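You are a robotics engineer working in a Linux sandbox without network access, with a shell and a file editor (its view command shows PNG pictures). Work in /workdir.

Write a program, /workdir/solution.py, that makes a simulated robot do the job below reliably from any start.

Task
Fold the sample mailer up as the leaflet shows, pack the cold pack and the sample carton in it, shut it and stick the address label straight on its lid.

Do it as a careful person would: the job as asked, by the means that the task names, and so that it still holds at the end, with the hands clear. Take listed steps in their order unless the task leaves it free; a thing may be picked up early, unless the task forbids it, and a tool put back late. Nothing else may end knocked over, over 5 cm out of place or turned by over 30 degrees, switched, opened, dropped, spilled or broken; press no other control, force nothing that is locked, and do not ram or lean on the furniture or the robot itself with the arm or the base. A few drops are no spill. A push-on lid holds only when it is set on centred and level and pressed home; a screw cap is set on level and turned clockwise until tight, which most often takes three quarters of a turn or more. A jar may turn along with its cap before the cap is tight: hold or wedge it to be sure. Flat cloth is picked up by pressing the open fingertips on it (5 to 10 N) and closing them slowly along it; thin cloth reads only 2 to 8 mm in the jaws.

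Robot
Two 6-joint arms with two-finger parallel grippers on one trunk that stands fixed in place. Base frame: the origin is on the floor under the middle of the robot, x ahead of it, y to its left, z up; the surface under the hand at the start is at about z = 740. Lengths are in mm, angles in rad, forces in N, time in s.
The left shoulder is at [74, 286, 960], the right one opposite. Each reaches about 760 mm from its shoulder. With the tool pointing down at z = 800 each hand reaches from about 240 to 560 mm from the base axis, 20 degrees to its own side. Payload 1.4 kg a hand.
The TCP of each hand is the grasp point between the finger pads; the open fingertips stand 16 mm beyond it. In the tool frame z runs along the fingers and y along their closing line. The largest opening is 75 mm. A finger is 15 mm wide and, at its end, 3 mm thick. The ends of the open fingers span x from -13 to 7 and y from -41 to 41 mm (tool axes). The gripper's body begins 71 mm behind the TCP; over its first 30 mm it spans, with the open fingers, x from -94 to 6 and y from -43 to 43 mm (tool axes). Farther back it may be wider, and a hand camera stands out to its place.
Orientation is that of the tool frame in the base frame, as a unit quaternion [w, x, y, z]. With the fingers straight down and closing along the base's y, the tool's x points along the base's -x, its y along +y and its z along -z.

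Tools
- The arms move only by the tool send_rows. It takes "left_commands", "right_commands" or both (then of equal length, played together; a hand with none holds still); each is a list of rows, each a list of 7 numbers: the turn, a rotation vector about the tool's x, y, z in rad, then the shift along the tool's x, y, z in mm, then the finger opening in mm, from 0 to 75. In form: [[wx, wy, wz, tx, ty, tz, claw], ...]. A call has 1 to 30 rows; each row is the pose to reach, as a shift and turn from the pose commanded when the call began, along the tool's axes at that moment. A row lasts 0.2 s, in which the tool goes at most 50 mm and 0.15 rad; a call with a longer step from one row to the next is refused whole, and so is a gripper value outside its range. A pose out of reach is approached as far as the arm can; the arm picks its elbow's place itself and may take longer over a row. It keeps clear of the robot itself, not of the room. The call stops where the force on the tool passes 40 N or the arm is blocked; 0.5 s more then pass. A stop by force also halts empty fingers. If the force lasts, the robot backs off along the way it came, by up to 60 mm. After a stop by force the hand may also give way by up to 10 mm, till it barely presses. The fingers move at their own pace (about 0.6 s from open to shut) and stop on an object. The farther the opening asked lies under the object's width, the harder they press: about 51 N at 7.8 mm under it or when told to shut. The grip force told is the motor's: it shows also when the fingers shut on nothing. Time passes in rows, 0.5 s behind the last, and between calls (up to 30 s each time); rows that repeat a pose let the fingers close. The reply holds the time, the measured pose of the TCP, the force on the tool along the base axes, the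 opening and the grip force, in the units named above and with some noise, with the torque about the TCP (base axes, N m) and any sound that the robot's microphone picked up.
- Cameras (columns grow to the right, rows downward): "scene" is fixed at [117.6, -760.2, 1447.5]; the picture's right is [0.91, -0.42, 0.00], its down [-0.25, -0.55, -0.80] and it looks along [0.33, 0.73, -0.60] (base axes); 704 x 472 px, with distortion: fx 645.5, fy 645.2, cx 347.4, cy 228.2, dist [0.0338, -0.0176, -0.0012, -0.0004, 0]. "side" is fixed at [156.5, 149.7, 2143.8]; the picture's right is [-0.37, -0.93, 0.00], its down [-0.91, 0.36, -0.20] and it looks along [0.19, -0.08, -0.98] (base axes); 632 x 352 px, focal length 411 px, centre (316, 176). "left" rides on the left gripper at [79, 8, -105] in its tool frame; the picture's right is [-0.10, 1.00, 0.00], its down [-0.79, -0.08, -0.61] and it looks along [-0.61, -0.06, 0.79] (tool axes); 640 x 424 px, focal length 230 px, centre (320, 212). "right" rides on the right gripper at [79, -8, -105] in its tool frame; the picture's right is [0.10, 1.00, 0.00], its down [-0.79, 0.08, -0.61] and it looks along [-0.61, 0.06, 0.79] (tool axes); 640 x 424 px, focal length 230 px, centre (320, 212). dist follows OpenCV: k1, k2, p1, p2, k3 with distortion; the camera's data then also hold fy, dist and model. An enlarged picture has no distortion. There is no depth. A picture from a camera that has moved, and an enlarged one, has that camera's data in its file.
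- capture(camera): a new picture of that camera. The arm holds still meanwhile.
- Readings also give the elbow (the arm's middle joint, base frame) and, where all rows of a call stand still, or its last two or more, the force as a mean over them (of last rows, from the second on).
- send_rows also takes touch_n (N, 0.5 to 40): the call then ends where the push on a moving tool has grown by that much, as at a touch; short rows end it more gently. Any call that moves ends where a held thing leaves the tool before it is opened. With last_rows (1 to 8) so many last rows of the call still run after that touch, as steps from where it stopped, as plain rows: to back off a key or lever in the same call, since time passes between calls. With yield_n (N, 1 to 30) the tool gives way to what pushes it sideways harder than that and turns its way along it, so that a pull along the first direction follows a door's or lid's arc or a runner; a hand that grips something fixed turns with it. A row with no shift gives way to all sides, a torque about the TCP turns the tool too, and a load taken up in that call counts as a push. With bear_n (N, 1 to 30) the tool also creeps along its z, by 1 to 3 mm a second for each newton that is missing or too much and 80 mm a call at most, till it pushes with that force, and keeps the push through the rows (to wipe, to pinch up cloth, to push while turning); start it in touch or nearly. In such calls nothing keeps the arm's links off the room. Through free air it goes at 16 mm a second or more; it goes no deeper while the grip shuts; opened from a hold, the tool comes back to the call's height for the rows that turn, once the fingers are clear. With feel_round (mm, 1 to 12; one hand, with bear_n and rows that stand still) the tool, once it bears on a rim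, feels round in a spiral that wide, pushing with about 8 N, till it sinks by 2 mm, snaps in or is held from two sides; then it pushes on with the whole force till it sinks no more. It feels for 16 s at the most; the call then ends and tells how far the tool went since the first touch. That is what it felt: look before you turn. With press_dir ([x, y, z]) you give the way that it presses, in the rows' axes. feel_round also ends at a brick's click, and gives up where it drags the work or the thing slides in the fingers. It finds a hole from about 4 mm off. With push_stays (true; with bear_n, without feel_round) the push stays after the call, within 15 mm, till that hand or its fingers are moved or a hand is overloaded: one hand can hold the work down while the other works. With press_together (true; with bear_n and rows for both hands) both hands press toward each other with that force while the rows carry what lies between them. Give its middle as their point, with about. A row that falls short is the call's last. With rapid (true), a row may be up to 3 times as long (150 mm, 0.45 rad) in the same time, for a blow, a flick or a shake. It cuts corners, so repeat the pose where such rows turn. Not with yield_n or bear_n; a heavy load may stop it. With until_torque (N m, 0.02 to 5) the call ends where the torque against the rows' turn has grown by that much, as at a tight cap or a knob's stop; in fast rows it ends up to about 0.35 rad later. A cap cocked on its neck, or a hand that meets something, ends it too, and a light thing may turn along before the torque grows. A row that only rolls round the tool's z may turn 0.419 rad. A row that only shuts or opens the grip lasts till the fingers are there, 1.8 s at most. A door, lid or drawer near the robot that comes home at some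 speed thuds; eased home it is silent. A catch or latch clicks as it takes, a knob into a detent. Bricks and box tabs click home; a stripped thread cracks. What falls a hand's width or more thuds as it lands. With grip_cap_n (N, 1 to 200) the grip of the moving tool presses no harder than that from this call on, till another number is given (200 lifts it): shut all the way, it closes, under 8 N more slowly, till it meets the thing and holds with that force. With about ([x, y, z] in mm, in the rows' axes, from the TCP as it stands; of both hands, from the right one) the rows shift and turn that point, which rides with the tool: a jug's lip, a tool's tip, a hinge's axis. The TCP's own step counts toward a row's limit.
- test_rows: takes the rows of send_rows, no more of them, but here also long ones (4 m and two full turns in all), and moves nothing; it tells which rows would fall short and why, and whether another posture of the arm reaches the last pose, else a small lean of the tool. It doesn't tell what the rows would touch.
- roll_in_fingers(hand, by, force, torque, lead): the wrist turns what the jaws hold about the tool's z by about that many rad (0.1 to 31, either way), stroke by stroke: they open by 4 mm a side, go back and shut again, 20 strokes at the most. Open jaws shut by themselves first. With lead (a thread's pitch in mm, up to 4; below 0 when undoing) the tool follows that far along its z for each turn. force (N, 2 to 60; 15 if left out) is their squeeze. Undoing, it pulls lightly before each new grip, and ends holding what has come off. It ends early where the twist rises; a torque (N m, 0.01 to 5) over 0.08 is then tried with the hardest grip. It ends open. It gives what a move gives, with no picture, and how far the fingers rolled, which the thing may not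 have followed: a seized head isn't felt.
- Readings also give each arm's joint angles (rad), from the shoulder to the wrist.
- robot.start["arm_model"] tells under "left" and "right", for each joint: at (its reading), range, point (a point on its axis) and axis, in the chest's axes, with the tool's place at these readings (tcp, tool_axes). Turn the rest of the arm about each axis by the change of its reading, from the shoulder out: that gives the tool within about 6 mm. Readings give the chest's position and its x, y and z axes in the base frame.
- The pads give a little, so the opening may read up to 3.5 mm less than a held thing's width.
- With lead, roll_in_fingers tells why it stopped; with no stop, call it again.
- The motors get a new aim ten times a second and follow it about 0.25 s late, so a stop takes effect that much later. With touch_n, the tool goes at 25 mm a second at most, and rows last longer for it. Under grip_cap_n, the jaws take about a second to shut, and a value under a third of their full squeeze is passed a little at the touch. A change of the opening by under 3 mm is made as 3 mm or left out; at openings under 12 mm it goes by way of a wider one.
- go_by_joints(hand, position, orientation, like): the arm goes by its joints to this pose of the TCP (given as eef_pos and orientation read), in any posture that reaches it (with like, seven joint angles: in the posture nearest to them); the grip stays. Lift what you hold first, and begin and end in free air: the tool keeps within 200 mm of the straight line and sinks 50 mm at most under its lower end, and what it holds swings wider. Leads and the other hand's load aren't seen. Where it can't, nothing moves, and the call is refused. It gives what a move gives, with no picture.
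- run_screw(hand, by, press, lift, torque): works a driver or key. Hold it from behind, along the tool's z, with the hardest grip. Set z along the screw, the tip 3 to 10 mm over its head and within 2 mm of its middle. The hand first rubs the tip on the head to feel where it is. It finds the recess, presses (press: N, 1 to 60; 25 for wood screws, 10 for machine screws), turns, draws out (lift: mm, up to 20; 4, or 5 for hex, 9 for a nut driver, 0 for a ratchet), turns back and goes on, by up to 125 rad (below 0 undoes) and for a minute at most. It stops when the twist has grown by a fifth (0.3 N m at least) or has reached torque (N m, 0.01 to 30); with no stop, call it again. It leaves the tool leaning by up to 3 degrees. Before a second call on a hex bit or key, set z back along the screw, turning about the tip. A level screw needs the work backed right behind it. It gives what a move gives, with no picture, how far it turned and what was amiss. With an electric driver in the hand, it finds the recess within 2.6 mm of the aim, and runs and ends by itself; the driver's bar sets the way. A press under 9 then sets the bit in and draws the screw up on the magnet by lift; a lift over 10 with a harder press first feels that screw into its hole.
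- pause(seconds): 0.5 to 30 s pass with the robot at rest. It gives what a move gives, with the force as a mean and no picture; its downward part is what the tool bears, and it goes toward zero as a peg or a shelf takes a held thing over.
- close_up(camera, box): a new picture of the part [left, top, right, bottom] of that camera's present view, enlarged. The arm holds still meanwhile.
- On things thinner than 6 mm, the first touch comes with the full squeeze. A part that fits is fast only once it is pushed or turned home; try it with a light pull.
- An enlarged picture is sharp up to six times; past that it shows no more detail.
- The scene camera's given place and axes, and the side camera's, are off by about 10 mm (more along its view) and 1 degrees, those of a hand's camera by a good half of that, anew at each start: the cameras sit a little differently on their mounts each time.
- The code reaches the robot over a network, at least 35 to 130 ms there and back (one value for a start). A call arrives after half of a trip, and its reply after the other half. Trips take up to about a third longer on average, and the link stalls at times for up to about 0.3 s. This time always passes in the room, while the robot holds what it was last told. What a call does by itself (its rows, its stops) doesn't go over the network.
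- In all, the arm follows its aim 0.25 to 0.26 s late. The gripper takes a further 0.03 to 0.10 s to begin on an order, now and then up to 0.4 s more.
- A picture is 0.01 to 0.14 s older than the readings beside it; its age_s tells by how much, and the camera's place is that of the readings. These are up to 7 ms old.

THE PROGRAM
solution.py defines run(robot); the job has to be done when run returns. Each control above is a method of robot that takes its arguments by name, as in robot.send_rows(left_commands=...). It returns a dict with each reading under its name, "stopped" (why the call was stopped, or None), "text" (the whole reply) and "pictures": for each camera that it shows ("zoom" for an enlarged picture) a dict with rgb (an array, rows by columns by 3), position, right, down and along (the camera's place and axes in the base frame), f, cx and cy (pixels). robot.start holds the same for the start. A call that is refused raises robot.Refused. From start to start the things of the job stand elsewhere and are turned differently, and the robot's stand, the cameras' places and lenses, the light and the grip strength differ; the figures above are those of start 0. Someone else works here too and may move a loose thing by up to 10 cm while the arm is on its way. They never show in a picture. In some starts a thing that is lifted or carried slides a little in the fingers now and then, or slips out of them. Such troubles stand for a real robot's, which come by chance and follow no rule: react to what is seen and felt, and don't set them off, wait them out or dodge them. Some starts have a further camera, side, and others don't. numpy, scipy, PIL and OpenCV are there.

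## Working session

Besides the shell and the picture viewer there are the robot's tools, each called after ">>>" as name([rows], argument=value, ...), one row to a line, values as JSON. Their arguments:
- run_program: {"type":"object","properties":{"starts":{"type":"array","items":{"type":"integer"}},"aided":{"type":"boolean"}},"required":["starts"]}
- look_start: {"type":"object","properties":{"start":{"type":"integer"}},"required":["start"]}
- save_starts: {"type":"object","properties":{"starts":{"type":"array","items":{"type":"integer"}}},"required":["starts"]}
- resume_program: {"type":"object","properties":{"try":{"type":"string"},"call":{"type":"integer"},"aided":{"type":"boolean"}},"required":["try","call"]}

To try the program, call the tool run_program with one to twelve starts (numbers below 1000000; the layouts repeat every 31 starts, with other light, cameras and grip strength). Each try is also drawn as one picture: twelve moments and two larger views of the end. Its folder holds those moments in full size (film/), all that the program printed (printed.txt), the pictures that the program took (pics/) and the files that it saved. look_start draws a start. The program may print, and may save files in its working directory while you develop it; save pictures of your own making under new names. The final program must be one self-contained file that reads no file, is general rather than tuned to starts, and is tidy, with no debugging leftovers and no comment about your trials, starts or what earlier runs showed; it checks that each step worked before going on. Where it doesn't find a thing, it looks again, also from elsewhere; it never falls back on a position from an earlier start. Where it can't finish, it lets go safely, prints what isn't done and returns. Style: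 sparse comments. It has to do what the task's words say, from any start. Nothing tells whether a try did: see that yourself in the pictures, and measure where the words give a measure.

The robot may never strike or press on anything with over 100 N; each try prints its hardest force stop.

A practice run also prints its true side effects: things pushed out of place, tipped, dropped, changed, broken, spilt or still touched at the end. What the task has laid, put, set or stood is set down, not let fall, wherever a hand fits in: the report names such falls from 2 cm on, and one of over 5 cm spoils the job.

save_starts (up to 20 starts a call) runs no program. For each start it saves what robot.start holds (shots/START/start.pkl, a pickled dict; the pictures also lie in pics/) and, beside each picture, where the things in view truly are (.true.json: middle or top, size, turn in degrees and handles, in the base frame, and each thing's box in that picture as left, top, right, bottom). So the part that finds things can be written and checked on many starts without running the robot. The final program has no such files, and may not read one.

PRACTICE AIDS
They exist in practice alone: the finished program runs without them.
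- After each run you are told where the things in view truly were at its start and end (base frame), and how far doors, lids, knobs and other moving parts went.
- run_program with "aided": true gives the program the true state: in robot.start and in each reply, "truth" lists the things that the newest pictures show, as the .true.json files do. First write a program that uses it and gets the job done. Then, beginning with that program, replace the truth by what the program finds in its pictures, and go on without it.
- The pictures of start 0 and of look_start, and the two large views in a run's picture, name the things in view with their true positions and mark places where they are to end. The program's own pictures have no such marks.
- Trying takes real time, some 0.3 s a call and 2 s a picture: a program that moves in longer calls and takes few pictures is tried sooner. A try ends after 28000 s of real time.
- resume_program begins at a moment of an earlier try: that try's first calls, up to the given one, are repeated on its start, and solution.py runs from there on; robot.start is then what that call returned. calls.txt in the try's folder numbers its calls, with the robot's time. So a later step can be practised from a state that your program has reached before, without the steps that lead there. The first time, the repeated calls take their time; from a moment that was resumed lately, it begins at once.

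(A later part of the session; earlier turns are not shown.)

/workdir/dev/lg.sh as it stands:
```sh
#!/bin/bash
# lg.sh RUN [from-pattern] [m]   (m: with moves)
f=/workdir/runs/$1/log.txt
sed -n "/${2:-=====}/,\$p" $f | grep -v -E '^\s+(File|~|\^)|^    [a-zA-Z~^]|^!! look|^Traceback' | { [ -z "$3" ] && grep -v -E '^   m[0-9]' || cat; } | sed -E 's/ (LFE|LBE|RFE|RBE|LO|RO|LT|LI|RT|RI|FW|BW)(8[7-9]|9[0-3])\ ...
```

```bash
cd /workdir && dev/lg.sh 110_start21 "===== 6" m | head -220; ls runs/110_start21
```

```text
===== 6 packing
 m605 find r [-549 -316 200] lag [-3 1 1] F [0 0 0] g60 dq [-4 -19 8 10 16 14] 
 m606 find l [-302 195 119] lag [2 1 3] F [0 0 0] g60 dq [-5 27 -34 -4 15 21] 
 sight 607 find cold pack (559 507 -25.5) true (559 507 154.1) z749 tilt 0
 m608 pick l [-306 261 43] lag [0 0 0] F [0 0 0] g75 dq [-6 25 -14 -23 -23 -18] 
 m608 settle 0 [0.1 -0.4 -0.1] [0.1 -0.4 -0.1]
 sight 609 pick cold pack (556 508 -25.5) true (559 507 154.1) z749 tilt 0
 m610 pick l [-306 261 3] lag [-1 1 0] F [0 0 0] g75 dq [-6 30 11 -20 -18 -14] 
 m611 settle 1 [0.8 0.8 -0.4] [0. 0.7 -0.6]
 m612 pick l [-306 261 3] lag [0 -3 0] F [0 0 0] g54 dq [-6 30 10 -6 13 8] 
 m613 pick l [-306 261 15] lag [0 3 7] F [0 0 0] g54 dq [-6 -50 -23 20 8 -19] 
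 m614 bring_over l [35 1 95] lag [0 4 4] F [0 0 0] g54 dq [-8 10 -24 -22 -6 -9] 
 look 617 lies_still le sc si share 0.68 moved (0.2 0.6 0.0) err (0.0 0.1 0.0) | RT70 RI108 | off RT+20 RI-18
 m619 pack l [35 7 35] lag [1 5 2] F [0 0 0] g54 dq [7 15 10 -34 -9 14] 
 m621 settle 2 [5.4 0.2 2.5] [-0.4 0.6 0. ]
 m622 lay_down l [35 15 11] lag [0 4 0] F [0 0 0] g54 dq [-7 18 9 -27 -12 -9] 
 m623 leave l [35 -7 105] lag [-4 -6 -5] F [0 0 0] g59 dq [10 -16 -21 35 18 21] 
 m624 lying_inside l [9 -25 135] lag [-4 -3 0] F [0 0 0] g75 dq [-2 16 -14 -14 -11 -18] 
 look 627 lies_still le sc si share 0.65 moved (-2.4 10.7 1.2) err (-1.7 7.8 2.2) | RT70 RI108 | off LID+5 RT+20 RI-18
 m628 lookout l [-101 -7 215] lag [0 -4 -2] F [0 0 0] g60 dq [-3 10 16 -16 -24 -10] 
 look 631 lying_inside le sc si share 0.65 moved (-1.5 2.6 -1.0) err (-0.7 -0.1 0.0) | | off LID+5
 m632 lying_inside l [9 -25 135] lag [-1 -1 0] F [0 0 0] g75 dq [7 28 -35 -1 15 15] 
 m633 lying_inside l [9 -25 135] lag [-1 -1 -2] F [0 0 0] g75 dq [7 25 -21 15 12 14] 
 look 636 lying_inside le sc si share 0.67 moved (-1.2 8.6 2.0) err (-1.9 8.4 2.0) | RT70 RI108 | off LID+5 RT+20 RI-18
 sight 637 lying_inside cold pack (407 108 14.0) true (408 106 -165.9) z752 tilt 0
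> set_back 637 cold pack
 m638 set_back l [38 -2 96] lag [-1 -1 0] F [0 0 0] g64 dq [-4 16 10 -13 19 24] 
 look 641 lies_still le sc si share 0.72 moved (1.8 -8.1 -1.1) err (0.1 0.3 0.8) | RT70 RI108 | off RT+20 LID+5 RI-18
 m642 lookout l [-101 -7 215] lag [-3 -1 -2] F [0 0 0] g60 dq [4 8 23 -21 -19 -26] 
 look 645 set_back le sc si share 0.68 moved (0.8 -8.5 -2.1) err (-0.8 0.1 -0.1) | | off LID+5
 m646 set_back l [38 -2 96] lag [-2 -1 -2] F [0 0 0] g64 dq [6 15 -17 -21 20 18] 
 m647 set_back l [38 -2 42] lag [1 1 0] F [0 0 0] g64 dq [6 18 15 -28 16 12] 
 m648 settle 1 [1.4 -0.3 0.1] [-0.5 0.6 -0. ]
 m649 set_back l [38 -2 11] lag [0 0 -2] F [0 0 0] g64 dq [4 26 15 -35 15 -11] 
 m650 set_back l [38 -2 11] lag [0 -1 -1] F [0 0 0] g56 dq [4 23 12 -21 9 -7] 
 m651 lay_down l [38 15 12] lag [0 7 0] F [0 0 0] g56 dq [-8 28 11 -50 -9 -17] 
 m652 leave l [38 -14 106] lag [0 -3 -4] F [0 0 0] g59 dq [13 -11 -27 34 22 22] 
 m653 lying_inside l [9 -25 135] lag [-3 -2 1] F [0 0 0] g75 dq [-7 19 -22 -7 14 -24] 
 look 656 lies_still le sc si share 0.62 moved (-0.4 10.4 2.6) err (-1.3 2.7 1.6) | RT70 RI108 | off LID+5 RT+20 RI-18
 m657 lookout l [-101 -7 215] lag [1 -1 0] F [0 0 0] g60 dq [1 12 15 -22 -21 -10] 
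 look 660 lying_inside le sc si share 0.63 moved (0.6 7.8 0.9) err (-0.4 -0.1 -0.1) | | off LID+5
 m661 lying_inside l [9 -25 135] lag [3 2 -1] F [0 0 0] g75 dq [6 21 -20 0 16 16] 
 m662 lying_inside l [9 -25 135] lag [-2 -1 -1] F [0 0 0] g75 dq [6 21 19 -22 -20 -18] 
 look 665 lying_inside le sc si share 0.65 moved (-1.0 8.2 2.1) err (-1.4 8.2 2.0) | RT70 RI108 | off LID+5 RT+20 RI-18
 sight 666 lying_inside cold pack (416 111 14.9) true (417 109 -165.9) z752 tilt 0
> set_back 666 cold pack
 m667 set_back l [37 -1 96] lag [-1 0 0] F [0 0 0] g64 dq [-6 15 16 -19 15 23] 
 look 670 lies_still le sc si share 0.67 moved (1.1 -8.3 -2.1) err (0.0 0.0 -0.1) | RT70 RI108 | off RT+20 LID+5 RI-18
 m671 lookout l [-101 -7 215] lag [-1 0 -1] F [0 0 0] g60 dq [5 14 16 -18 -20 -19] 
 look 674 set_back le sc si share 0.66 moved (0.6 -8.1 -2.1) err (-0.4 0.1 -0.2) | | off LID+5
 m675 set_back l [37 -1 96] lag [-1 0 -1] F [0 0 0] g64 dq [4 18 -21 -18 16 18] 
 m676 set_back l [37 -1 42] lag [2 3 2] F [0 0 0] g64 dq [3 17 14 -35 11 11] 
 m679 settle 3 [3.5 -1.6 1.7] [0. 0.9 -0.2]
 m680 set_back l [37 -1 11] lag [0 0 -2] F [0 0 0] g64 dq [-7 24 16 -31 12 12] 
 m681 set_back l [37 -1 11] lag [0 -1 -1] F [0 0 0] g56 dq [-7 20 15 -23 6 12] 
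 m682 lay_down l [37 15 12] lag [1 4 1] F [0 0 0] g56 dq [-9 22 11 -36 -10 -11] 
 m683 leave l [37 -13 106] lag [-5 -3 -4] F [0 0 0] g59 dq [5 -20 -13 26 16 17] 
 m684 lying_inside l [9 -25 135] lag [-4 -4 -1] F [0 0 0] g75 dq [-5 14 -8 -17 15 -19] 
 look 687 lies_still le sc si share 0.66 moved (0.0 18.5 3.0) err (-1.3 8.3 2.0) | RT70 RI108 | off LID+5 RT+20 RI-18
 m688 lookout l [-101 -7 215] lag [0 -1 0] F [0 0 0] g60 dq [-4 9 17 -24 -23 -13] 
 look 691 lying_inside le sc si share 0.66 moved (0.8 10.1 0.8) err (-0.6 -0.1 -0.1) | | off LID+5
 m692 lying_inside l [9 -25 135] lag [0 2 0] F [0 0 0] g75 dq [5 16 -14 8 18 13] 
 m693 lying_inside l [9 -25 135] lag [-1 -1 1] F [0 0 0] g75 dq [5 -32 18 -22 15 -21] 
 look 696 lying_inside le sc si share 0.58 moved (-0.0 0.3 -0.2) err (-0.7 0.1 -0.2) | RT70 RI108 | off LID+5 RT+20 RI-18
 sight 697 lying_inside cold pack (426 114 14.2) true (428 112 -164.9) z752 tilt 0
 m698 find l [-331 78 120] lag [1 1 0] F [0 0 0] g60 dq [-3 15 -9 7 12 18] 
 sight 699 find sample carton (416 494 19.8) true (420 496 -159.9) z749 tilt 0
 m700 pick l [-332 102 44] lag [-2 -1 1] F [0 0 0] g75 dq [-6 -30 19 -26 -14 -15] 
 m703 settle 3 [-1.5 1.9 0.7] [2.6 0.5 0.6]
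 sight 704 pick sample carton (419 494 19.8) true (420 496 -159.9) z749 tilt 0
 m705 pick l [-332 102 4] lag [-1 1 -1] F [0 0 0] g75 dq [-6 22 15 -30 -16 11] 
 m708 settle 3 [0.4 0.7 -0.8] [0.6 0.3 -0.2]
 m709 pick l [-332 102 4] lag [3 -3 1] F [0 0 0] g51 dq [-2 19 -11 -25 13 -15] 
 m710 pick l [-332 102 16] lag [0 -4 -5] F [0 0 0] g51 dq [-2 -32 -9 14 -17 15] 
 m711 bring_over l [-30 1 93] lag [2 1 3] F [0 0 0] g51 dq [11 12 -21 -19 24 13] 
 look 714 lies_still le sc si share 0.65 moved (0.5 -0.2 0.2) err (-0.0 -0.1 -0.1) | RT70 | off LID+5 RT+20
 m716 pack l [-30 7 33] lag [0 3 1] F [0 0 0] g51 dq [7 14 16 -31 -11 17] 
 m719 settle 3 [2.9 1.1 1.3] [2.7 -1. 1.1]
!! stub lay -30.0
 m720 lay_down l [-30 -7 9] lag [3 1 1] F [0 0 0] g51 dq [9 16 4 -18 20 10] 
 m721 leave l [-30 -7 103] lag [-1 -5 -3] F [0 0 0] g57 dq [-5 -18 -15 32 4 -12] 
 m722 lying_inside l [9 -25 135] lag [-3 1 0] F [0 0 0] g75 dq [-6 24 -21 -11 -13 -22] 
 look 725 lies_still le sc si share 0.65 moved (0.1 -0.4 0.2) err (-0.4 0.1 0.1) | RT70 RI108 | off LID+5 RT+20 RI-18
 m726 lying_inside l [9 -25 135] lag [-1 1 0] F [0 0 0] g75 dq [-7 24 -19 20 20 -17] 
 look 729 lying_inside le sc si share 0.61 moved (0.0 -0.5 0.2) err (-0.5 -0.0 0.0) | RT70 RI108 | off LID+5 RT+20 RI-18
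 sight 730 lying_inside sample carton none true (392 177 -163.9) z752 tilt 0
CK 7 call 730 pics 246
===== 7 folding the lid's flaps
> fold_flaps 730
 m731 hold_lid r [-151 51 154] lag [0 -1 1] F [0 0 0] g40 dq [0 30 -27 -5 -26 -20] 
 look 735 lies_still share 0.73 moved (0.3 0.4 -0.3) err (-0.3 0.3 -0.3) | RT70 RI108 | off LID+5 RT+20 RI-18
 m736 hold_lid r [-62 54 122] lag [3 0 0] F [0 0 0] g40 dq [7 32 4 -11 19 12] 
 m737 hold_lid r [-62 54 122] lag [3 0 0] F [0 0 0] g2 dq [9 32 2 -2 18 1] 
 m738 lookout l [-101 -7 215] lag [1 0 2] F [0 0 0] g60 dq [-5 14 5 -16 -23 -11] 
 look 742 hold_lid share 0.83 moved (-0.8 1.0 -0.3) err (-0.7 -0.5 0.3) | LID4 RT70 RI108 | off RT+20 RI-18
> fold_flap 742 left tuck
 m743 fold_flap l [-105 96 239] lag [-1 2 5] F [0 0 0] g75 dq [-7 11 4 -13 -23 12] 
 m744 fold_flap l [-63 112 217] lag [0 2 0] F [0 0 0] g75 dq [8 16 10 -24 23 23] 
 m745 fold_flap l [-50 40 160] lag [2 -4 4] F [0 3 -5] g52 dq [3 27 -11 13 50 -33] 
 m746 fold_flap l [-50 41 155] lag [3 -4 4] F [0 3 -5] g48 dq [4 24 -8 0 39 -19] 
 gaps 48.5 2.2
> release_flap 746 left tuck
 m747 release_flap l [-109 46 234] lag [-1 -4 -1] F [0 0 0] g75 dq [-10 -19 -17 47 -32 -37] 
 gaps 74.7 2.2
 m748 lookout l [-101 -7 215] lag [-2 2 1] F [0 0 0] g60 dq [0 16 -21 19 17 15] 
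 look 752 fold_flaps share 0.81 moved (-2.1 2.1 0.3) err (-1.0 -0.3 -0.3) | LID4 TK72 RT70 RI107 | off RT+20 TK+8 RI-17
> fold_flap 752 left left wing
 m753 fold_flap l [-169 100 135] lag [4 2 2] F [0 0 0] g75 dq [15 18 -16 -42 -26 39] 
 m754 fold_flap l [-125 116 118] lag [0 4 0] F [0 0 0] g75 dq [10 21 14 -53 27 41] 
 m755 fold_flap l [-43 50 115] lag [2 5 0] F [0 0 0] g23 dq [14 -18 -4 -27 26 20] 
 m756 fold_flap l [-39 53 116] lag [3 -1 0] F [0 0 -1] g7 dq [15 25 -13 -25 32 36] 
 gaps 7.4 2.2
 m757 fold_flaps r [-154 48 154] lag [1 -4 -2] F [0 0 0] g40 dq [-3 24 -7 19 -26 -20] 
 look 761 fold_flaps share 0.83 moved (2.1 1.2 1.2) err (-3.6 -0.3 -0.4) | TK71 LW172 RT70 | off RT+20
> fold_flap 761 right right wing
 m762 fold_flap r [-169 100 135] lag [-3 0 0] F [0 0 0] g75 dq [-2 -38 16 -12 20 15] 
 m763 fold_flap r [-125 116 118] lag [2 0 1] F [0 0 0] g75 dq [5 25 -14 -25 23 19] 
 m764 fold_flap r [-48 49 114] lag [1 -4 -6] F [0 0 0] g38 dq [7 38 -28 42 -16 -34] 
 m765 fold_flap r [-43 50 115] lag [4 0 3] F [0 0 -1] g24 dq [8 31 -13 -20 25 8] 
 gaps 6.4 24.2
 look 769 fold_flaps share 0.84 moved (2.1 0.8 0.4) err (-3.8 -0.5 -0.4) | TK71 LW172 RT70 RI106 RW153 | off RT+20 RI-16
> release_flap 769 left left wing
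 m770 release_flap l [-151 46 132] lag [1 -2 -2] F [0 0 0] g75 dq [-2 -17 -17 28 -23 -24] 
 gaps 74.6 24.2
> release_flap 770 right right wing
 m771 release_flap r [-158 48 133] lag [0 -3 -3] F [0 0 0] g75 dq [-5 -30 15 30 -30 -29] 
 gaps 74.6 74.6
 m772 lookout l [-101 -7 215] lag [0 0 -1] F [0 0 0] g60 dq [6 -13 -23 21 17 20] 
 m773 lookout r [-121 -50 200] lag [0 -1 -2] F [0 0 0] g60 dq [4 23 -16 14 21 18] 
 look 777 fold_flaps share 0.89 moved (5.7 7.6 2.3) err (-0.6 -0.7 -0.4) | TK71 LW103 RT67 RI78 RW71 | off RT+23
!! failed fold_flaps gaps 59.5 59.5 TK73 LW101 RW71
> fold_flaps 777
> fold_flap 777 right right wing
 m778 fold_flap l [-372 -74 200] lag [-1 1 0] F [0 0 0] g60 dq [-9 -13 9 14 14 14] 
 m779 fold_flap r [-169 104 133] lag [3 1 3] F [0 0 0] g75 dq [6 30 -26 -19 -26 19] 
 look 783 lies_still share 0.82 moved (-0.6 0.2 0.2) err (-1.1 -0.3 -0.2) | TK71 LW103 RT67 RI78 RW71 | off RT+23
 m784 fold_flap r [-125 120 116] lag [1 1 1] F [0 0 0] g75 dq [4 24 -7 -41 22 28] 
 m785 fold_flap r [-48 53 116] lag [4 -8 -1] F [0 0 0] g38 dq [11 34 -28 58 -30 -31] 
 m786 fold_flap r [-43 54 116] lag [7 -4 1] F [0 0 -1] g24 dq [14 35 -12 -7 20 13] 
 gaps 59.5 23.8
> fold_flap 786 left left wing
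 m787 fold_flap l [-169 104 133] lag [0 0 0] F [0 0 0] g75 dq [7 20 12 -22 -28 -13] 
 m788 fold_flap l [-125 120 116] lag [-1 3 1] F [0 0 0] g75 dq [7 20 13 -38 25 30] 
 m789 fold_flap l [-43 54 116] lag [5 -5 -3] F [0 0 0] g23 dq [24 24 -13 -25 21 24] 
 m790 fold_flap l [-39 57 116] lag [6 -7 -3] F [0 0 -1] g7 dq [26 28 -9 -13 36 23] 
 gaps 7.4 23.8
 look 794 fold_flaps share 0.46 moved (20.0 11.0 2.7) err (27.4 -0.4 -0.7) | TK65 LW172 RO52 RT54 RI64 RW139 | off RW+16 RI+26 RT+36 RO+38
> release_flap 794 left left wing
 m795 release_flap l [-151 50 135] lag [2 -6 0] F [0 0 0] g75 dq [-3 -27 -12 53 -26 -47] 
 gaps 74.7 23.8
> release_flap 795 right right wing
 m796 release_flap r [-158 52 135] lag [1 -4 -1] F [0 0 0] g75 dq [-3 -38 -10 26 -30 -28] 
 gaps 74.7 74.9
 m797 lookout l [-101 -7 215] lag [-2 2 0] F [0 0 0] g60 dq [0 24 -26 22 20 19] 
 m798 lookout r [-121 -50 200] lag [-1 -1 0] F [0 0 0] g60 dq [3 -32 -18 20 23 17] 
 look 802 fold_flaps share 0.73 moved (-14.9 14.8 -3.8) err (-0.4 -0.7 -0.4) | TK65 LW85 RT55 RI64 RW89 | off RI+26 RT+35
CK 8 call 802 pics 282
===== 8 shutting the lid
> shut_lid 802
> take_front_left 802
 m803 take_front r [-554 -369 200] lag [-3 1 -1] F [0 0 0] g60 dq [-8 -19 14 6 17 12] 
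 m804 take_front l [-83 -59 90] lag [-2 -3 1] F [0 0 0] g38 dq [3 10 -22 -2 -24 7] 
 look 807 lies_still le sc si share 0.70 moved (-0.5 0.1 0.1) err (-0.7 -0.5 -0.3) | TK65 LW85
 m808 take_front l [-42 -59 33] lag [3 -2 1] F [0 0 0] g38 dq [14 12 11 -23 19 24] 
 m809 take_front l [-42 -59 33] lag [2 -2 1] F [0 0 -4] g2 dq [13 26 20 5 37 21] 
 m810 take_front l [-42 -59 33] lag [2 -2 2] F [0 0 -6] g2 dq [-2 34 -9 56 3 -5] 
 m811 shove l [-32 -100 36] lag [2 -4 2] F [0 0 0] g2 dq [13 -25 14 -17 10 20] 
 m814 settle 3 [-2.8 -2.9 1.5] [-0.4 -0.5 -0.1]
 m815 shove l [-44 -57 31] lag [1 1 0] F [0 0 -6] g2 dq [10 40 32 2 -7 -14] 
 m816 lookout r [-91 -32 215] lag [-3 1 -3] F [0 0 0] g60 dq [0 29 -20 -11 -14 -18] 
 look 820 shove share 0.70 moved (-0.9 1.3 0.2) err (0.1 -0.5 -0.2) | TK65 LW85 RW89
 m821 pull_to_site l [-42 -59 33] lag [3 1 1] F [0 0 -3] g2 dq [12 -15 21 -13 42 28] 
 m822 pull_to_site l [-86 -59 94] lag [-5 -4 -5] F [0 0 0] g38 dq [-10 -15 -14 25 -21 -18] 
 m823 lookout l [-101 -7 215] lag [0 -4 1] F [0 0 0] g60 dq [10 9 -20 -10 16 22] 
 m824 lookout r [-121 -50 200] lag [-1 1 -1] F [0 0 0] g60 dq [-9 -30 18 -22 -23 -15] 
 look 828 pull_to_site share 0.73 moved (-1.2 -0.4 -0.1) err (-0.3 -0.9 -0.2) | TK65 LW85 RO51 RT55 RI64 RW89 | off RI+26 RT+35 RO+39
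 m829 lower_lid l [-361 -68 200] lag [-1 3 -1] F [0 0 0] g60 dq [-10 12 11 9 12 12] 
 m830 lower_lid r [-84 -25 111] lag [3 -1 4] F [0 0 0] g0 dq [-2 24 -25 -10 -33 22] 
 look 834 lies_still share 0.68 moved (-0.6 0.9 0.1) err (-1.2 -0.0 -0.1) | TK65 LW85 RO51 RT55 RI64 RW89 | off RI+26 RT+35 RO+39
 m835 lower_lid r [-84 -25 78] lag [2 1 2] F [0 0 0] g0 dq [6 21 13 -22 -22 13] 
 m838 settle 3 [0.9 2. 2.1] [-0.5 1.7 -0.3]
 m839 lower_lid r [-84 -25 66] lag [2 2 4] F [0 0 -12] g0 dq [6 93 31 1 195 -51] 
 m840 lower_lid l [-34 37 212] lag [-2 0 -1] F [0 0 0] g75 dq [6 19 -22 -14 -17 -14] 
 m841 lower_lid l [-22 37 163] lag [1 -1 -1] F [0 0 0] g75 dq [9 16 18 -24 16 19] 
 m843 lower_lid l [-22 -35 147] lag [3 -1 0] F [0 0 0] g75 dq [-3 11 -15 7 -32 -18] 
 m844 lower_lid l [-25 -28 133] lag [8 -5 -16] F [0 0 0] g75 dq [27 36 55 -73 -46 -25] 
 m847 settle 3 [-3.1 -9.1 -16.4] [-1.8 -8.6 -14.9]
 m848 lower_lid l [-23 -32 124] lag [4 -7 -18] F [0 -1 -1] g71 dq [27 13 45 -30 -11 -79] 
 m849 lower_lid l [-21 -14 113] lag [1 -23 -7] F [0 5 -4] g54 dq [2 27 -12 4 -25 -23] 
 m850 lower_lid l [-41 -8 199] lag [3 -4 1] F [0 0 0] g75 dq [-5 20 -18 18 16 -15] J4:0.05
 m851 lower_lid r [-84 -25 96] lag [0 0 -1] F [0 0 0] g0 dq [4 -31 -20 20 19 -10] 
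 m852 lookout l [-101 -7 215] lag [1 -1 -2] F [0 0 0] g60 dq [-5 -16 20 -26 15 18] 
 m853 lookout r [-121 -50 200] lag [1 -2 -3] F [0 0 0] g60 dq [4 20 -9 9 14 -19] 
 look 857 shut_lid share 0.76 moved (-14.8 -37.8 17.9) err (-0.9 -0.1 -0.1) | TK63 LW85 RO50 RT56 RI64 RW87 | off RI+26 RT+34 RO+40
!! failed shut_lid gaps 59.8 59.8 TK64 LW83 RW88
> shut_lid 857
> take_front_right 857
 m858 take_front l [-338 78 200] lag [0 2 1] F [0 0 0] g60 dq [-5 11 13 11 18 18] 
 m859 take_front r [-83 -58 90] lag [1 0 1] F [0 0 0] g39 dq [-1 23 7 -10 -23 -20] 
 look 863 lies_still share 0.69 moved (-0.3 -0.1 0.1) err (-1.2 -0.1 -0.0) | TK63 RO50 RT56 RI64 RW87 | off RI+26 RT+34 RO+40
 m864 take_front r [-42 -59 33] lag [22 0 -36] F [0 0 0] g38 dq [48 89 51 -138 10 -5] 
 m865 take_front r [-83 -58 90] lag [-2 -1 0] F [0 0 0] g39 dq [-7 -33 -16 18 -22 -19] 
 m866 lookout r [-121 -50 200] lag [0 3 -2] F [0 0 0] g60 dq [-3 33 -30 14 20 19] 
 look 870 take_front share 0.70 moved (-6.2 4.1 0.7) err (-1.5 -0.2 -0.3) | TK63 LW85 RFE96 RO50 RT50 RI68 RW87 | off RI+22 RT+40 RO+40
!! miss take_front_right something is in the right hand's way
> take_front_right 870
 m871 take_front r [-83 -58 90] lag [1 0 0] F [0 0 0] g39 dq [6 27 -23 16 -23 -15] 
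 look 875 lies_still share 0.69 moved (0.2 0.2 0.1) err (-1.3 0.0 -0.2) | TK63 RFE96 RO50 RT50 RI68 RW87 | off RI+22 RT+40 RO+40
 m876 take_front r [-42 -59 33] lag [22 1 -36] F [0 0 0] g38 dq [50 89 56 -146 13 -1] 
 m877 take_front r [-83 -58 90] lag [-1 -2 0] F [0 0 0] g39 dq [-5 -36 -16 21 -22 -17] 
 m878 lookout r [-121 -50 200] lag [2 1 -1] F [0 0 0] g60 dq [0 29 -25 12 17 22] 
 look 882 take_front share 0.72 moved (-7.9 6.1 0.8) err (-1.4 -0.1 -0.2) | TK63 LW85 RFE96 RO51 RT50 RI68 RW87 | off RI+22 RT+40 RO+39
!! miss take_front_right something is in the right hand's way
> take_front_right 882
 m883 take_front r [-83 -58 90] lag [0 1 2] F [0 0 0] g39 dq [3 26 -26 17 -25 -15] 
 look 887 lies_still share 0.67 moved (0.0 0.2 0.0) err (-1.3 0.1 -0.2) | TK63 RFE96 RO51 RT50 RI68 RW87 | off RI+22 RT+40 RO+39
 m888 take_front r [-42 -59 33] lag [22 1 -36] F [0 0 0] g38 dq [49 94 44 -134 18 -4] 
 m889 take_front r [-83 -58 90] lag [-2 -4 -3] F [0 0 0] g39 dq [-5 -33 -15 21 -22 -18] 
 m890 lookout r [-74 -54 215] lag [4 0 0] F [0 0 0] g60 dq [9 26 -25 13 16 23] 
 look 894 take_front share 0.75 moved (-0.6 0.8 0.2) err (-1.2 -0.1 -0.2) | TK63 LW85 RFE96 RO53 RT49 RI68 RW87 | off RI+22 RT+41 RO+37
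calls.txt
ck_1.pkl
ck_2.pkl
ck_3.pkl
ck_4.pkl
ck_5.pkl
ck_6.pkl
ck_7.pkl
ck_8.pkl
film
film.png
log.txt
look207.pkl
look216.pkl
look229.pkl
look251.pkl
look264.pkl
look281.pkl
look286.pkl
look299.pkl
look310.pkl
look317.pkl
look323.pkl
look345.pkl
look350.pkl
look361.pkl
look372.pkl
look387.pkl
look401.pkl
look412.pkl
look421.pkl
look436.pkl
look450.pkl
look460.pkl
look470.pkl
look478.pkl
look492.pkl
look496.pkl
look511.pkl
look520.pkl
look529.pkl
look543.pkl
look562.pkl
look571.pkl
look577.pkl
look588.pkl
look600.pkl
look604.pkl
look617.pkl
look627.pkl
look631.pkl
look636.pkl
look641.pkl
look645.pkl
look656.pkl
look660.pkl
look665.pkl
look670.pkl
look674.pkl
look687.pkl
look691.pkl
look696.pkl
look714.pkl
look725.pkl
look729.pkl
look735.pkl
look742.pkl
look752.pkl
look761.pkl
look769.pkl
look777.pkl
look783.pkl
look794.pkl
look802.pkl
look807.pkl
look820.pkl
look828.pkl
look834.pkl
look857.pkl
look863.pkl
look870.pkl
look875.pkl
look882.pkl
look887.pkl
look894.pkl
pics
printed.txt
s895_end.jpg
solution.py
stop353.jpg
stop565.jpg
```

```bash
cd /workdir && for s in 21 10; do echo "######## $s"; dev/lg.sh 110_start$s "===== 5" m | sed -n '1,/===== 6/p' | sed -n '/stub seat right/,$p' | head -70; done
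```

```text
######## 21
!! stub seat right 1 
 m538 roll_side r [-85 -45 113] lag [-2 1 -1] F [0 0 0] g44 dq [3 -32 -22 21 19 15] 
 m539 lookout r [-135 -16 200] lag [-4 -2 0] F [0 0 0] g60 dq [-6 -32 12 -6 -20 -21] 
 look 543 roll_side share 0.77 moved (0.7 -0.1 0.2) err (0.4 -0.4 -0.1) | LT81 LI100 RT69 | off RT+21
> press_top 543 right
 m544 press_top r [-83 -12 112] lag [1 1 -1] F [0 0 0] g0 dq [5 41 -43 25 19 21] 
 m545 press_top r [-83 -12 79] lag [-1 0 5] F [0 0 0] g0 dq [4 26 4 -13 17 15] 
 m547 settle 2 [0.2 -0.6 4.8] [-0.7 0.5 -1.5]
 m548 press_top r [-83 -12 67] lag [5 6 9] F [0 0 -25] g0 dq [2 182 77 41 -24 -8] 
 m549 press_top r [-83 -12 97] lag [-3 -3 0] F [0 0 0] g0 dq [6 -40 -16 22 14 -11] 
 
> take_wall_right 549
 m550 take_wall r [-85 -38 94] lag [-4 0 0] F [0 0 0] g30 dq [0 -42 23 -21 17 13] 
 m551 take_wall r [-85 -12 18] lag [-2 2 2] F [0 0 0] g30 dq [-8 30 -25 -14 -16 -12] 
 m552 take_wall r [-85 -12 18] lag [-1 2 3] F [0 0 -10] g8 dq [-6 79 29 -6 -28 -7] 
 m553 roll_sides r [-85 -36 89] lag [0 -1 -1] F [0 0 0] g30 dq [6 -29 -33 27 15 13] 
 m554 shove r [-668 -163 200] lag [-2 1 0] F [0 0 0] g30 dq [-5 -16 7 15 -18 -18] 
 m555 shove l [-16 -26 8] lag [4 6 1] F [0 0 0] g8 dq [11 17 -22 9 14 21] 
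 m556 settle 1 [5.7 -3.8 1.5] [-1.1 -0.1 0.3]
 m557 shove l [-85 -19 3] lag [1 4 0] F [0 0 -12] g8 dq [6 65 40 17 -4 13] 
 m558 lookout r [-91 -32 215] lag [-6 1 0] F [0 0 0] g60 dq [-5 35 -41 5 -15 -18] 
 look 562 shove share 0.76 moved (-0.7 -3.0 0.5) err (1.1 -0.0 0.3) | LT81 LI100
 m563 move_on l [-84 -15 3] lag [1 4 0] F [0 0 -12] g8 dq [6 65 40 15 -4 13] 
!! stop in roll_sides<run stopped in row 5 (left hand): the force on the tool passed its limit at 40 N (the readings are from after the 
 m565 roll_sides l [-93 -19 3] lag [0 0 0] F [0 0 0] g30 dq [0 0 0 0 0 0] 
 m567 lookout l [-101 -7 215] lag [-1 -1 2] F [0 0 0] g60 dq [-2 10 -24 -11 -13 -15] 
 look 571 roll_sides share 0.83 moved (-2.2 -0.6 -1.6) err (0.2 -0.5 -0.2) | LT80 LI99 RT70 RI109 | off RT+20 RI-19
> press_top 571 left
 m573 press_top r [-549 -314 200] lag [-1 2 0] F [0 0 0] g60 dq [-1 -18 14 10 16 19] 
 m574 press_top l [-82 -2 112] lag [-3 2 3] F [0 0 0] g0 dq [-5 13 -26 -8 -1 -18] 
 look 577 lies_still le sc si share 0.78 moved (-1.0 0.9 0.9) err (-0.9 0.4 0.8) | LT80 LI99 RT70 | off RT+20
 m578 press_top l [-82 -2 79] lag [2 2 1] F [0 0 0] g0 dq [10 14 8 -17 20 16] 
 m579 settle 1 [2.5 -1.5 1.5] [-0.5 0.6 0.6]
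 m580 press_top l [-82 -2 67] lag [1 5 6] F [0 0 -25] g0 dq [2 94 61 13 -131 9] 
 m581 press_top l [-82 -2 97] lag [0 0 0] F [0 0 0] g0 dq [3 -17 -27 28 9 -10] 
 
 m582 lookout l [-101 -7 215] lag [0 2 -1] F [0 0 0] g60 dq [-10 18 -24 15 -25 13] 
> press_top 582 right
 m583 press_top l [-359 -70 200] lag [1 1 0] F [0 0 0] g60 dq [-8 13 13 14 11 13] 
 m584 press_top r [-82 -2 112] lag [-4 -1 4] F [0 0 0] g0 dq [-8 17 -12 -15 -15 -23] 
 look 588 lies_still share 0.77 moved (-0.7 -0.2 0.4) err (-0.4 -0.5 0.5) | RT70 RI109 | off RT+20 RI-19
 m589 press_top r [-82 -2 79] lag [-3 0 0] F [0 0 0] g0 dq [-8 27 16 -15 17 -13] 
 m592 settle 3 [0.4 -2.7 -0.1] [2.5 0.7 5.4]
 m593 press_top r [-82 -2 67] lag [-2 7 9] F [0 0 -25] g0 dq [-11 168 88 19 -126 33] 
 m594 press_top r [-82 -2 97] lag [-3 -2 -1] F [0 0 0] g0 dq [-7 -35 -25 27 13 8] 
 
 m595 lookout r [-91 -32 215] lag [1 0 -2] F [0 0 0] g60 dq [-2 -29 -21 12 -16 21] 
 m596 lookout l [-101 -7 215] lag [-1 -2 -3] F [0 0 0] g60 dq [10 -16 -15 -16 -17 -12] 
 look 600 roll_sides share 0.81 moved (-0.6 -0.4 0.0) err (-0.3 -0.5 -0.3) | RT70 RI108 | off RT+20 RI-18
 look 604 roll_sides share 0.83 moved (0.1 0.0 0.2) err (-0.2 -0.4 -0.1) | RT70 RI108 | off RT+20 RI-18
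CK 6 call 604 pics 185
===== 6 packing
######## 10
!! stub seat right 4 
 m509 roll_side r [-85 -45 113] lag [-4 -2 -1] F [0 0 0] g44 dq [4 -24 -16 27 11 10] 
 m511 lookout r [-101 -7 215] lag [-1 -1 -1] F [0 0 0] g60 dq [-7 -25 -14 18 -16 -19] 
 look 515 roll_side share 0.87 moved (-1.0 -0.8 0.3) err (-0.4 0.5 -0.1) | LT81 LI100
> press_top 515 right
 m516 press_top r [-83 -12 112] lag [-1 2 3] F [0 0 0] g0 dq [7 18 -24 -12 14 23] 
 m517 press_top r [-83 -12 79] lag [1 -1 2] F [0 0 0] g0 dq [-2 14 12 -18 14 16] 
 m520 settle 3 [-0.6 0.8 2. ] [0.5 -1.8 -1.6]
 m521 press_top r [-83 -12 67] lag [4 7 5] F [0 0 -25] g0 dq [4 129 88 23 -4 13] 
 m522 press_top r [-83 -12 97] lag [-3 -3 -4] F [0 0 0] g0 dq [6 -23 -18 24 9 11] 
 
> take_wall_right 522
 m523 take_wall r [-85 -38 94] lag [-2 1 0] F [0 0 0] g30 dq [4 -26 12 -19 13 14] 
 m524 take_wall r [-85 -12 18] lag [-1 2 0] F [0 0 0] g30 dq [-7 19 -12 -29 -8 -10] 
 m525 take_wall r [-85 -12 18] lag [0 0 0] F [0 0 -10] g8 dq [-4 62 18 -3 -14 -9] 
 m526 roll_sides r [-85 -36 89] lag [0 0 -1] F [0 0 0] g30 dq [9 -21 -20 21 12 15] 
 m527 shove r [-471 -171 200] lag [0 2 0] F [0 0 0] g30 dq [1 14 -20 16 -12 -12] 
 m528 shove l [-147 -46 6] lag [0 2 1] F [0 0 0] g8 dq [-10 -29 11 -26 16 12] 
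 m530 settle 2 [2.4 0.2 1.2] [1.4 -0.5 1. ]
 m531 shove l [-84 -20 1] lag [2 4 0] F [0 0 -12] g8 dq [-5 70 43 16 16 9] 
 m532 lookout r [-101 -7 215] lag [-4 1 -1] F [0 0 0] g60 dq [1 23 -19 -17 -11 -12] 
 look 536 shove share 0.85 moved (-0.7 -5.1 -0.5) err (0.3 0.8 -0.2) | LT80 LI100
 m537 move_on l [-83 -15 1] lag [1 4 0] F [0 0 -12] g8 dq [-5 70 43 16 18 9] 
 m538 roll_sides l [-83 -40 72] lag [-1 0 0] F [0 0 0] g30 dq [5 -25 -21 24 4 16] 
 m540 lookout l [-101 -7 215] lag [-2 2 1] F [0 0 0] g60 dq [-10 14 -20 18 -18 -21] 
 look 544 roll_sides share 0.88 moved (0.2 -0.1 0.0) err (0.1 1.1 -0.6) | LT80 LI99 RT70 RI109 | off RT+20 RI-19
> press_top 544 left
 m545 press_top r [-508 -232 200] lag [0 -2 -1] F [0 0 0] g60 dq [-10 -23 16 14 11 11] 
 m546 press_top l [-83 -2 112] lag [-2 2 0] F [0 0 0] g0 dq [-6 24 9 -21 -8 -12] 
 look 549 lies_still le sc si share 0.86 moved (0.2 0.5 0.1) err (0.5 1.4 -0.5) | LT80 LI99 RT70 | off RT+20
 m550 press_top l [-82 -2 79] lag [0 0 1] F [0 0 0] g0 dq [-6 21 8 -19 15 14] 
 m550 settle 0 [0.4 -0.4 0.9] [0.4 -0.4 0.9]
 m551 press_top l [-82 -2 67] lag [1 5 7] F [0 0 -25] g0 dq [-9 105 68 21 -100 29] 
 m552 press_top l [-82 -2 97] lag [-1 -1 -1] F [0 0 0] g0 dq [-6 -27 -16 20 14 6] 
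 
 m553 lookout l [-101 -7 215] lag [3 -1 -1] F [0 0 0] g60 dq [0 -16 -21 16 -20 -5] 
> press_top 553 right
 m554 press_top l [-419 -76 200] lag [0 -1 1] F [0 0 0] g60 dq [-8 12 11 19 12 11] 
 m556 press_top r [-82 -2 112] lag [-1 1 1] F [0 0 0] g0 dq [4 26 -24 23 12 -13] 
 look 559 lies_still ri sc si share 0.88 moved (-1.2 0.3 0.3) err (-0.3 1.2 -0.1) | RT70 RI109 | off RT+20 RI-19
 m560 press_top r [-82 -2 79] lag [1 0 3] F [0 0 0] g0 dq [-4 15 16 -22 10 19] 
 m562 settle 2 [-0.5 0.7 3.2] [-0.2 0.4 -0.2]
 m563 press_top r [-82 -2 67] lag [5 8 7] F [0 0 -25] g0 dq [3 139 79 -19 -121 3] 
 m564 press_top r [-82 -2 97] lag [-3 -4 -6] F [0 0 0] g0 dq [0 -26 -16 19 -2 -10] 
 
 m565 lookout r [-101 -7 215] lag [4 -3 -5] F [0 0 0] g60 dq [2 -21 -12 16 -24 -13] 
 m566 lookout l [-101 -7 215] lag [-3 -1 -1] F [0 0 0] g60 dq [-1 -21 -16 -15 -19 -15] 
 look 570 roll_sides share 0.89 moved (-1.4 -0.4 0.1) err (-0.4 0.8 -0.3) | RT70 RI108 | off RT+20 RI-18
 look 574 roll_sides share 0.89 moved (0.0 -0.1 -0.0) err (-0.3 0.7 -0.3) | RT70 RI108 | off RT+20 RI-18
CK 6 call 574 pics 175
===== 6 packing
```

```bash
cd /workdir && for s in 10 128 132 135 14 144 15 16 18 19 21 98; do echo "######## $s"; dev/lg.sh 110_start$s "===== 5" | sed -n '1,/===== 6/p' | grep -E 'stub|press_top|right_again|failed|look .*(roll_side|roll_sides)' | cut -c1-150; done
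```

```text
######## 10
!! stub seat left 1 
 look 462 roll_side share 0.85 moved (0.9 -0.2 -0.3) err (0.6 0.8 -0.4) | BW86 RFE96 RBE95
 look 466 roll_side share 0.89 moved (0.1 0.1 0.1) err (0.7 0.9 -0.3) | BW86 RFE96 RBE95
!! failed roll_side_left gaps 59.5 2.3 BW86 LO50 LT56 LI60 RBE95
> right_again 466 left
 look 481 roll_sides share 0.88 moved (-0.5 0.2 -0.5) err (-0.1 -0.0 -0.3) | LT81 LI100
!! stub seat right 4 
 look 515 roll_side share 0.87 moved (-1.0 -0.8 0.3) err (-0.4 0.5 -0.1) | LT81 LI100
> press_top 515 right
 look 544 roll_sides share 0.88 moved (0.2 -0.1 0.0) err (0.1 1.1 -0.6) | LT80 LI99 RT70 RI109 | off RT+20 RI-19
> press_top 544 left
> press_top 553 right
 look 570 roll_sides share 0.89 moved (-1.4 -0.4 0.1) err (-0.4 0.8 -0.3) | RT70 RI108 | off RT+20 RI-18
 look 574 roll_sides share 0.89 moved (0.0 -0.1 -0.0) err (-0.3 0.7 -0.3) | RT70 RI108 | off RT+20 RI-18
######## 128
!! stub seat left 4 
 look 449 roll_side share 0.83 moved (1.6 0.0 -0.5) err (-0.5 -0.1 0.3) | BW86 RFE96 RBE95
 look 453 roll_side share 0.84 moved (0.1 0.1 0.0) err (-0.4 -0.1 0.3) | BW86 RFE96 RBE95
!! failed roll_side_left gaps 60.5 2.1 BW86 LO51 LT55 LI64 RFE95 RBE94
> right_again 453 left
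 look 469 roll_sides share 0.86 moved (-1.0 1.0 -0.6) err (-2.3 0.5 0.1) | LT81 LI99
!! stub seat right 1 
 look 492 roll_side share 0.81 moved (-0.7 0.1 0.2) err (-2.0 0.2 -0.0) | LT81 LI99
 look 496 roll_side share 0.85 moved (-0.3 0.1 -0.0) err (-2.2 0.3 -0.1) | LT81 LI99
!! failed roll_side_right gaps 8.5 60.5 RO50 RT12 RI106
> right_again 496 right
 look 522 roll_sides share 0.88 moved (1.8 -0.5 -0.5) err (-0.4 0.2 -0.1) | LT80 LI99 RT81 RI98
> press_top 522 left
> press_top 531 right
 look 549 roll_sides share 0.87 moved (-1.3 -0.3 0.1) err (-1.5 -0.2 0.0) |
 look 553 roll_sides share 0.87 moved (0.0 -0.1 -0.0) err (-1.5 -0.3 0.0) |
######## 132
!! stub seat left 4 
 look 419 roll_side share 0.81 moved (0.9 0.1 -0.4) err (0.1 -0.7 -0.0) | BW85 RFE96
 look 423 roll_side share 0.82 moved (-0.1 0.1 -0.0) err (-0.0 -0.7 -0.0) | BW85 RFE96
!! failed roll_side_left gaps 60.5 2.1 BW86 LO51 LT57 LI58 RFE96
> right_again 423 left
 look 442 roll_sides share 0.81 moved (-0.5 0.3 -0.3) err (-0.8 -0.5 -0.1) | LT81 LI100
!! stub seat right 1 
 look 477 roll_side share 0.75 moved (0.2 -0.5 0.2) err (0.2 -0.5 0.1) | LT81 LI99
> press_top 477 right
 [480] press_top ['heard: click, click'] click, click
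 look 505 roll_sides share 0.84 moved (-3.7 -0.2 -1.4) err (0.1 -0.6 -0.2) | LT79 LI100 RI86
> press_top 505 left
> press_top 517 right
 look 532 roll_sides share 0.83 moved (-0.6 -0.3 0.3) err (-0.7 -0.9 0.0) | RI86
 look 536 roll_sides share 0.84 moved (-0.2 -0.3 0.0) err (-0.9 -1.2 0.0) | RI86
######## 135
!! stub seat left 4 
 look 460 roll_side share 0.76 moved (0.8 0.4 0.0) err (-0.4 -0.2 -0.0) | BW86 RFE95
 look 464 roll_side share 0.71 moved (-0.3 0.3 0.0) err (-0.7 0.1 -0.0) | BW86 RFE95
!! failed roll_side_left gaps 60.4 2.0 BW86 LO51 LT36 LI79 RFE95
> right_again 464 left
 look 479 roll_sides share 0.83 moved (1.2 0.5 -0.0) err (0.2 0.5 0.1) | LT81 LI100 RFE95
!! stub seat right 1 
 look 512 roll_side share 0.77 moved (0.9 1.4 0.3) err (0.3 0.7 -0.4) | LT81 LI100
> press_top 512 right
 [515] press_top ['heard: click, click'] click, click
 look 538 roll_sides share 0.83 moved (0.3 0.1 -0.7) err (0.0 0.8 -0.1) | LT80 LI99 RI86
> press_top 538 left
> press_top 548 right
 look 566 roll_sides share 0.83 moved (-0.3 -0.1 0.1) err (-0.3 0.7 -0.0) | RI86
 look 570 roll_sides share 0.83 moved (-0.1 -0.1 0.0) err (-0.4 0.7 -0.0) | RI86
######## 14
!! stub seat left 1 
 look 394 roll_side share 0.82 moved (1.0 0.1 -0.6) err (0.5 -0.3 0.0) | BW86 RFE96
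 look 398 roll_side share 0.82 moved (-0.2 0.1 0.0) err (0.3 -0.2 0.0) | BW86 RFE96
!! failed roll_side_left gaps 60.5 2.2 LO51 LT54 LI64 RFE94
> right_again 398 left
 look 414 roll_sides share 0.83 moved (0.1 1.1 -0.9) err (-0.7 -0.0 0.0) | LT80 LI100
!! stub seat right 4 
 look 448 roll_side share 0.80 moved (-0.5 0.2 0.6) err (0.2 -0.2 0.2) | LT80 LI100
> press_top 448 right
 look 476 roll_sides share 0.85 moved (0.0 0.1 -0.1) err (0.7 0.2 -0.0) | LT80 LI100 RT70 RI109 | off RT+20 RI-19
> press_top 476 left
> press_top 485 right
 look 501 roll_sides share 0.84 moved (-0.9 -0.5 0.1) err (-0.2 -0.3 0.1) | RT70 RI108 | off RT+20 RI-18
 look 505 roll_sides share 0.84 moved (-0.1 -0.0 0.1) err (-0.3 -0.3 0.2) | RT70 RI108 | off RT+20 RI-18
######## 144
!! stub seat left 4 
 look 424 roll_side share 0.78 moved (0.0 0.9 -0.3) err (-0.2 1.0 0.1) | BW86 LT80 LI100 RFE96
> press_top 424 left
 [430] press_top ['heard: click, click'] click, click
 look 440 roll_sides share 0.74 moved (-1.4 -0.2 -0.3) err (-1.6 1.0 0.1) | LT94
!! stub seat right 1 
 look 474 roll_side share 0.77 moved (-0.2 1.0 0.3) err (-0.7 0.6 0.2) | LT94 LI86 RT69 | off RT+21
> press_top 474 right
 look 502 roll_sides share 0.86 moved (-0.1 -0.0 -0.2) err (-0.1 0.6 0.1) | RT77 RI102 | off RT+13 RI-12
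> press_top 502 left
> press_top 511 right
 [522] press_top ['heard: click, click'] click, click
 look 529 roll_sides share 0.84 moved (-0.9 -0.4 0.0) err (-1.0 0.2 0.1) |
 look 533 roll_sides share 0.84 moved (0.2 -0.1 -0.0) err (-0.7 0.1 0.1) |
######## 15
!! stub seat left 1 
 look 436 roll_side share 0.85 moved (0.7 0.9 -0.5) err (0.9 -0.7 -0.1) | BW86 RFE96 RBE95
 look 440 roll_side share 0.83 moved (-0.0 0.1 0.0) err (0.9 -0.7 -0.1) | BW86 RFE96 RBE95
!! failed roll_side_left gaps 60.5 2.4 LID-2 LO50 LI30 RFE94 RBE94
> right_again 440 left
 look 456 roll_sides share 0.82 moved (-0.3 0.5 -0.5) err (-0.2 -0.6 0.2) | LT80 LI100
!! stub seat right 4 
 look 490 roll_side share 0.84 moved (-2.0 1.0 0.4) err (-1.0 -0.4 -0.1) | LT80 LI100 RI62 | off RI-35
 look 494 roll_side share 0.84 moved (0.3 0.0 -0.0) err (-0.7 -0.4 -0.1) | LT80 LI100 RI62 | off RI-38
!! failed roll_side_right gaps 8.5 60.5 LID-2 RO50 RI24
> right_again 494 right
 look 527 roll_sides share 0.84 moved (0.6 0.4 0.0) err (0.3 0.1 -0.0) | LT80 LI99 RT81 RI98
> press_top 527 left
> press_top 536 right
 look 551 roll_sides share 0.83 moved (-1.0 -0.5 0.2) err (-0.6 -0.4 0.1) |
 look 555 roll_sides share 0.83 moved (-0.1 -0.0 -0.0) err (-0.7 -0.5 0.1) |
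######## 16
!! stub seat left 1 
 look 419 roll_side share 0.81 moved (1.1 0.8 -0.4) err (0.4 0.0 -0.1) | BW86 LI62 RFE95 | off LI-31
 look 423 roll_side share 0.86 moved (0.2 0.0 0.1) err (0.6 0.0 0.0) | BW86 LI62 RFE95 | off LI+39
!! failed roll_side_left gaps 60.5 2.0 BW86 LO51 LT20 LI101 RFE95
> right_again 423 left
 look 438 roll_sides share 0.81 moved (-0.4 0.5 -0.5) err (-0.9 0.0 0.1) | LT82 LI99 RFE95
!! stub seat right 4 
 look 471 roll_side share 0.77 moved (-1.3 1.3 1.0) err (-1.2 0.5 0.3) | LT82 LI99
 look 475 roll_side share 0.78 moved (0.1 -0.2 -0.1) err (-1.0 0.3 0.2) | LT82 LI99
!! failed roll_side_right gaps 8.6 60.5 RO51 RT55 RI63
> right_again 475 right
 look 504 roll_sides share 0.86 moved (-1.6 0.8 -1.1) err (-0.1 0.1 -0.1) | LT81 LI98 RT81 RI99
> press_top 504 left
> press_top 514 right
 look 532 roll_sides share 0.86 moved (1.7 -1.1 0.6) err (-0.7 -0.0 0.1) | RT95 RI86
 look 536 roll_sides share 0.86 moved (-0.0 -0.1 0.0) err (-0.7 -0.1 0.2) | RT95 RI86
######## 18
!! stub seat left 1 
 look 421 roll_side share 0.79 moved (0.2 1.1 -0.5) err (-0.5 -0.3 -0.1) | BW86 LT69 LI109 RFE96 | off LI-13 LT+21
> press_top 421 left
 look 437 roll_sides share 0.80 moved (0.2 0.0 -0.1) err (-0.5 -0.2 0.2) | FW84 BW86 LT69 LI111 RFE96 | off LI-21 LT+21 FW+6
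!! stub seat right 4 
 look 469 roll_side share 0.71 moved (-0.7 -1.8 0.2) err (-0.8 -1.8 0.1) | FW83 BW86 LT70 LI110 | off LI-20 LT+20 FW+7
 look 473 roll_side share 0.72 moved (0.3 0.1 -0.0) err (-0.5 -1.7 0.1) | FW83 BW86 LT70 LI110 | off LI-20 LT+20 FW+7
!! failed roll_side_right gaps 8.5 60.5 BW86 RO51 RT26 RI83
> right_again 473 right
 look 502 roll_side share 0.75 moved (-0.0 1.9 0.4) err (-0.8 -0.6 0.2) | FW83 BW86 LT70 LI110 | off LI-20 LT+20 FW+7
 look 506 roll_side share 0.82 moved (-0.3 0.3 -0.2) err (-1.0 -0.3 0.1) | FW83 BW86 LT70 LI110 | off LI-20 LT+20 FW+7
!! failed roll_side_right gaps 8.5 60.5 BW86 RO54 RT-17 RI125
> right_again 506 right
 look 535 roll_side share 0.69 moved (1.2 -1.4 0.3) err (-0.6 -2.0 -0.2) | FW83 BW86 LT70 LI110 | off LI-20 LT+20 FW+7
 look 539 roll_side share 0.74 moved (0.1 0.1 0.0) err (-0.5 -1.9 -0.2) | FW83 BW86 LT70 LI110 | off LI-20 LT+20 FW+7
!! failed roll_side_right gaps 8.5 60.5 BW86 RO54 RT-15 RI125
######## 19
!! stub seat left 1 
 look 417 roll_side share 0.76 moved (0.2 0.1 -0.4) err (-0.3 0.1 -0.1) | BW85 RFE96
 look 421 roll_side share 0.76 moved (-0.1 0.1 -0.0) err (-0.4 0.2 -0.1) | BW85 RFE96
!! failed roll_side_left gaps 60.4 2.0 BW85 LO51 LT48 LI65 RFE95
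> right_again 421 left
 look 436 roll_sides share 0.83 moved (-0.1 1.2 -0.6) err (-1.1 0.5 -0.1) | LT81 LI100
!! stub seat right 4 
 look 467 roll_side share 0.54 moved (-1.4 1.6 0.7) err (-0.7 0.6 0.1) | LT81 LI99
 look 471 roll_side share 0.60 moved (0.7 -0.0 -0.0) err (0.0 0.6 0.0) | LT81 LI99
!! failed roll_side_right gaps 8.2 60.4 BW83 RO52 RT53 RI66
> right_again 471 right
 look 497 roll_sides share 0.86 moved (1.3 -0.0 -0.4) err (-0.1 0.8 -0.2) | LT80 LI99 RT81 RI98
> press_top 497 left
> press_top 506 right
 look 524 roll_sides share 0.85 moved (-0.3 -0.2 0.1) err (-0.0 0.5 -0.1) |
 look 528 roll_sides share 0.86 moved (-0.1 0.0 0.0) err (-0.2 0.6 -0.1) |
######## 21
!! stub seat left 4 
 look 492 roll_side share 0.78 moved (0.6 0.7 -0.3) err (-0.1 -0.1 -0.1) | BW86 RFE96
 look 496 roll_side share 0.79 moved (-0.1 0.1 0.0) err (-0.3 -0.0 -0.1) | BW86 RFE96
!! failed roll_side_left gaps 60.5 2.1 LO51 LT8 LI112
> right_again 496 left
 look 511 roll_sides share 0.82 moved (0.5 0.7 -0.6) err (-0.5 -0.2 -0.0) | LT81 LI99 RFE96
!! stub seat right 1 
 look 543 roll_side share 0.77 moved (0.7 -0.1 0.2) err (0.4 -0.4 -0.1) | LT81 LI100 RT69 | off RT+21
> press_top 543 right
 look 571 roll_sides share 0.83 moved (-2.2 -0.6 -1.6) err (0.2 -0.5 -0.2) | LT80 LI99 RT70 RI109 | off RT+20 RI-19
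> press_top 571 left
> press_top 582 right
 look 600 roll_sides share 0.81 moved (-0.6 -0.4 0.0) err (-0.3 -0.5 -0.3) | RT70 RI108 | off RT+20 RI-18
 look 604 roll_sides share 0.83 moved (0.1 0.0 0.2) err (-0.2 -0.4 -0.1) | RT70 RI108 | off RT+20 RI-18
######## 98
!! stub seat left 4 
 look 425 roll_side share 0.85 moved (1.1 0.7 -0.3) err (0.3 -0.7 -0.4) | BW85 RFE96
 look 429 roll_side share 0.79 moved (-0.1 0.1 0.0) err (0.2 -0.7 -0.3) | BW85 RFE96
!! failed roll_side_left gaps 59.6 2.3 BW85 LO52 LT26 LI58 RFE96
> right_again 429 left
 look 444 roll_sides share 0.83 moved (0.5 0.4 -0.8) err (-0.7 -1.1 -0.4) | LT81 LI100
!! stub seat right 1 
 look 470 roll_side share 0.89 moved (-0.3 -0.3 0.2) err (-0.3 -0.6 -0.2) | LT81 LI100
> press_top 470 right
 look 496 roll_sides share 0.88 moved (1.0 0.5 -0.1) err (0.5 -0.3 -0.4) | LT80 LI100 RT70 RI109 | off RT+20 RI-19
> press_top 496 left
> press_top 505 right
 look 520 roll_sides share 0.86 moved (-0.5 -0.1 0.1) err (0.2 -0.4 -0.3) | RT70 RI108 | off RT+20 RI-18
 look 524 roll_sides share 0.89 moved (-0.1 -0.1 0.0) err (0.0 -0.5 -0.3) | RT70 RI108 | off RT+20 RI-18
```

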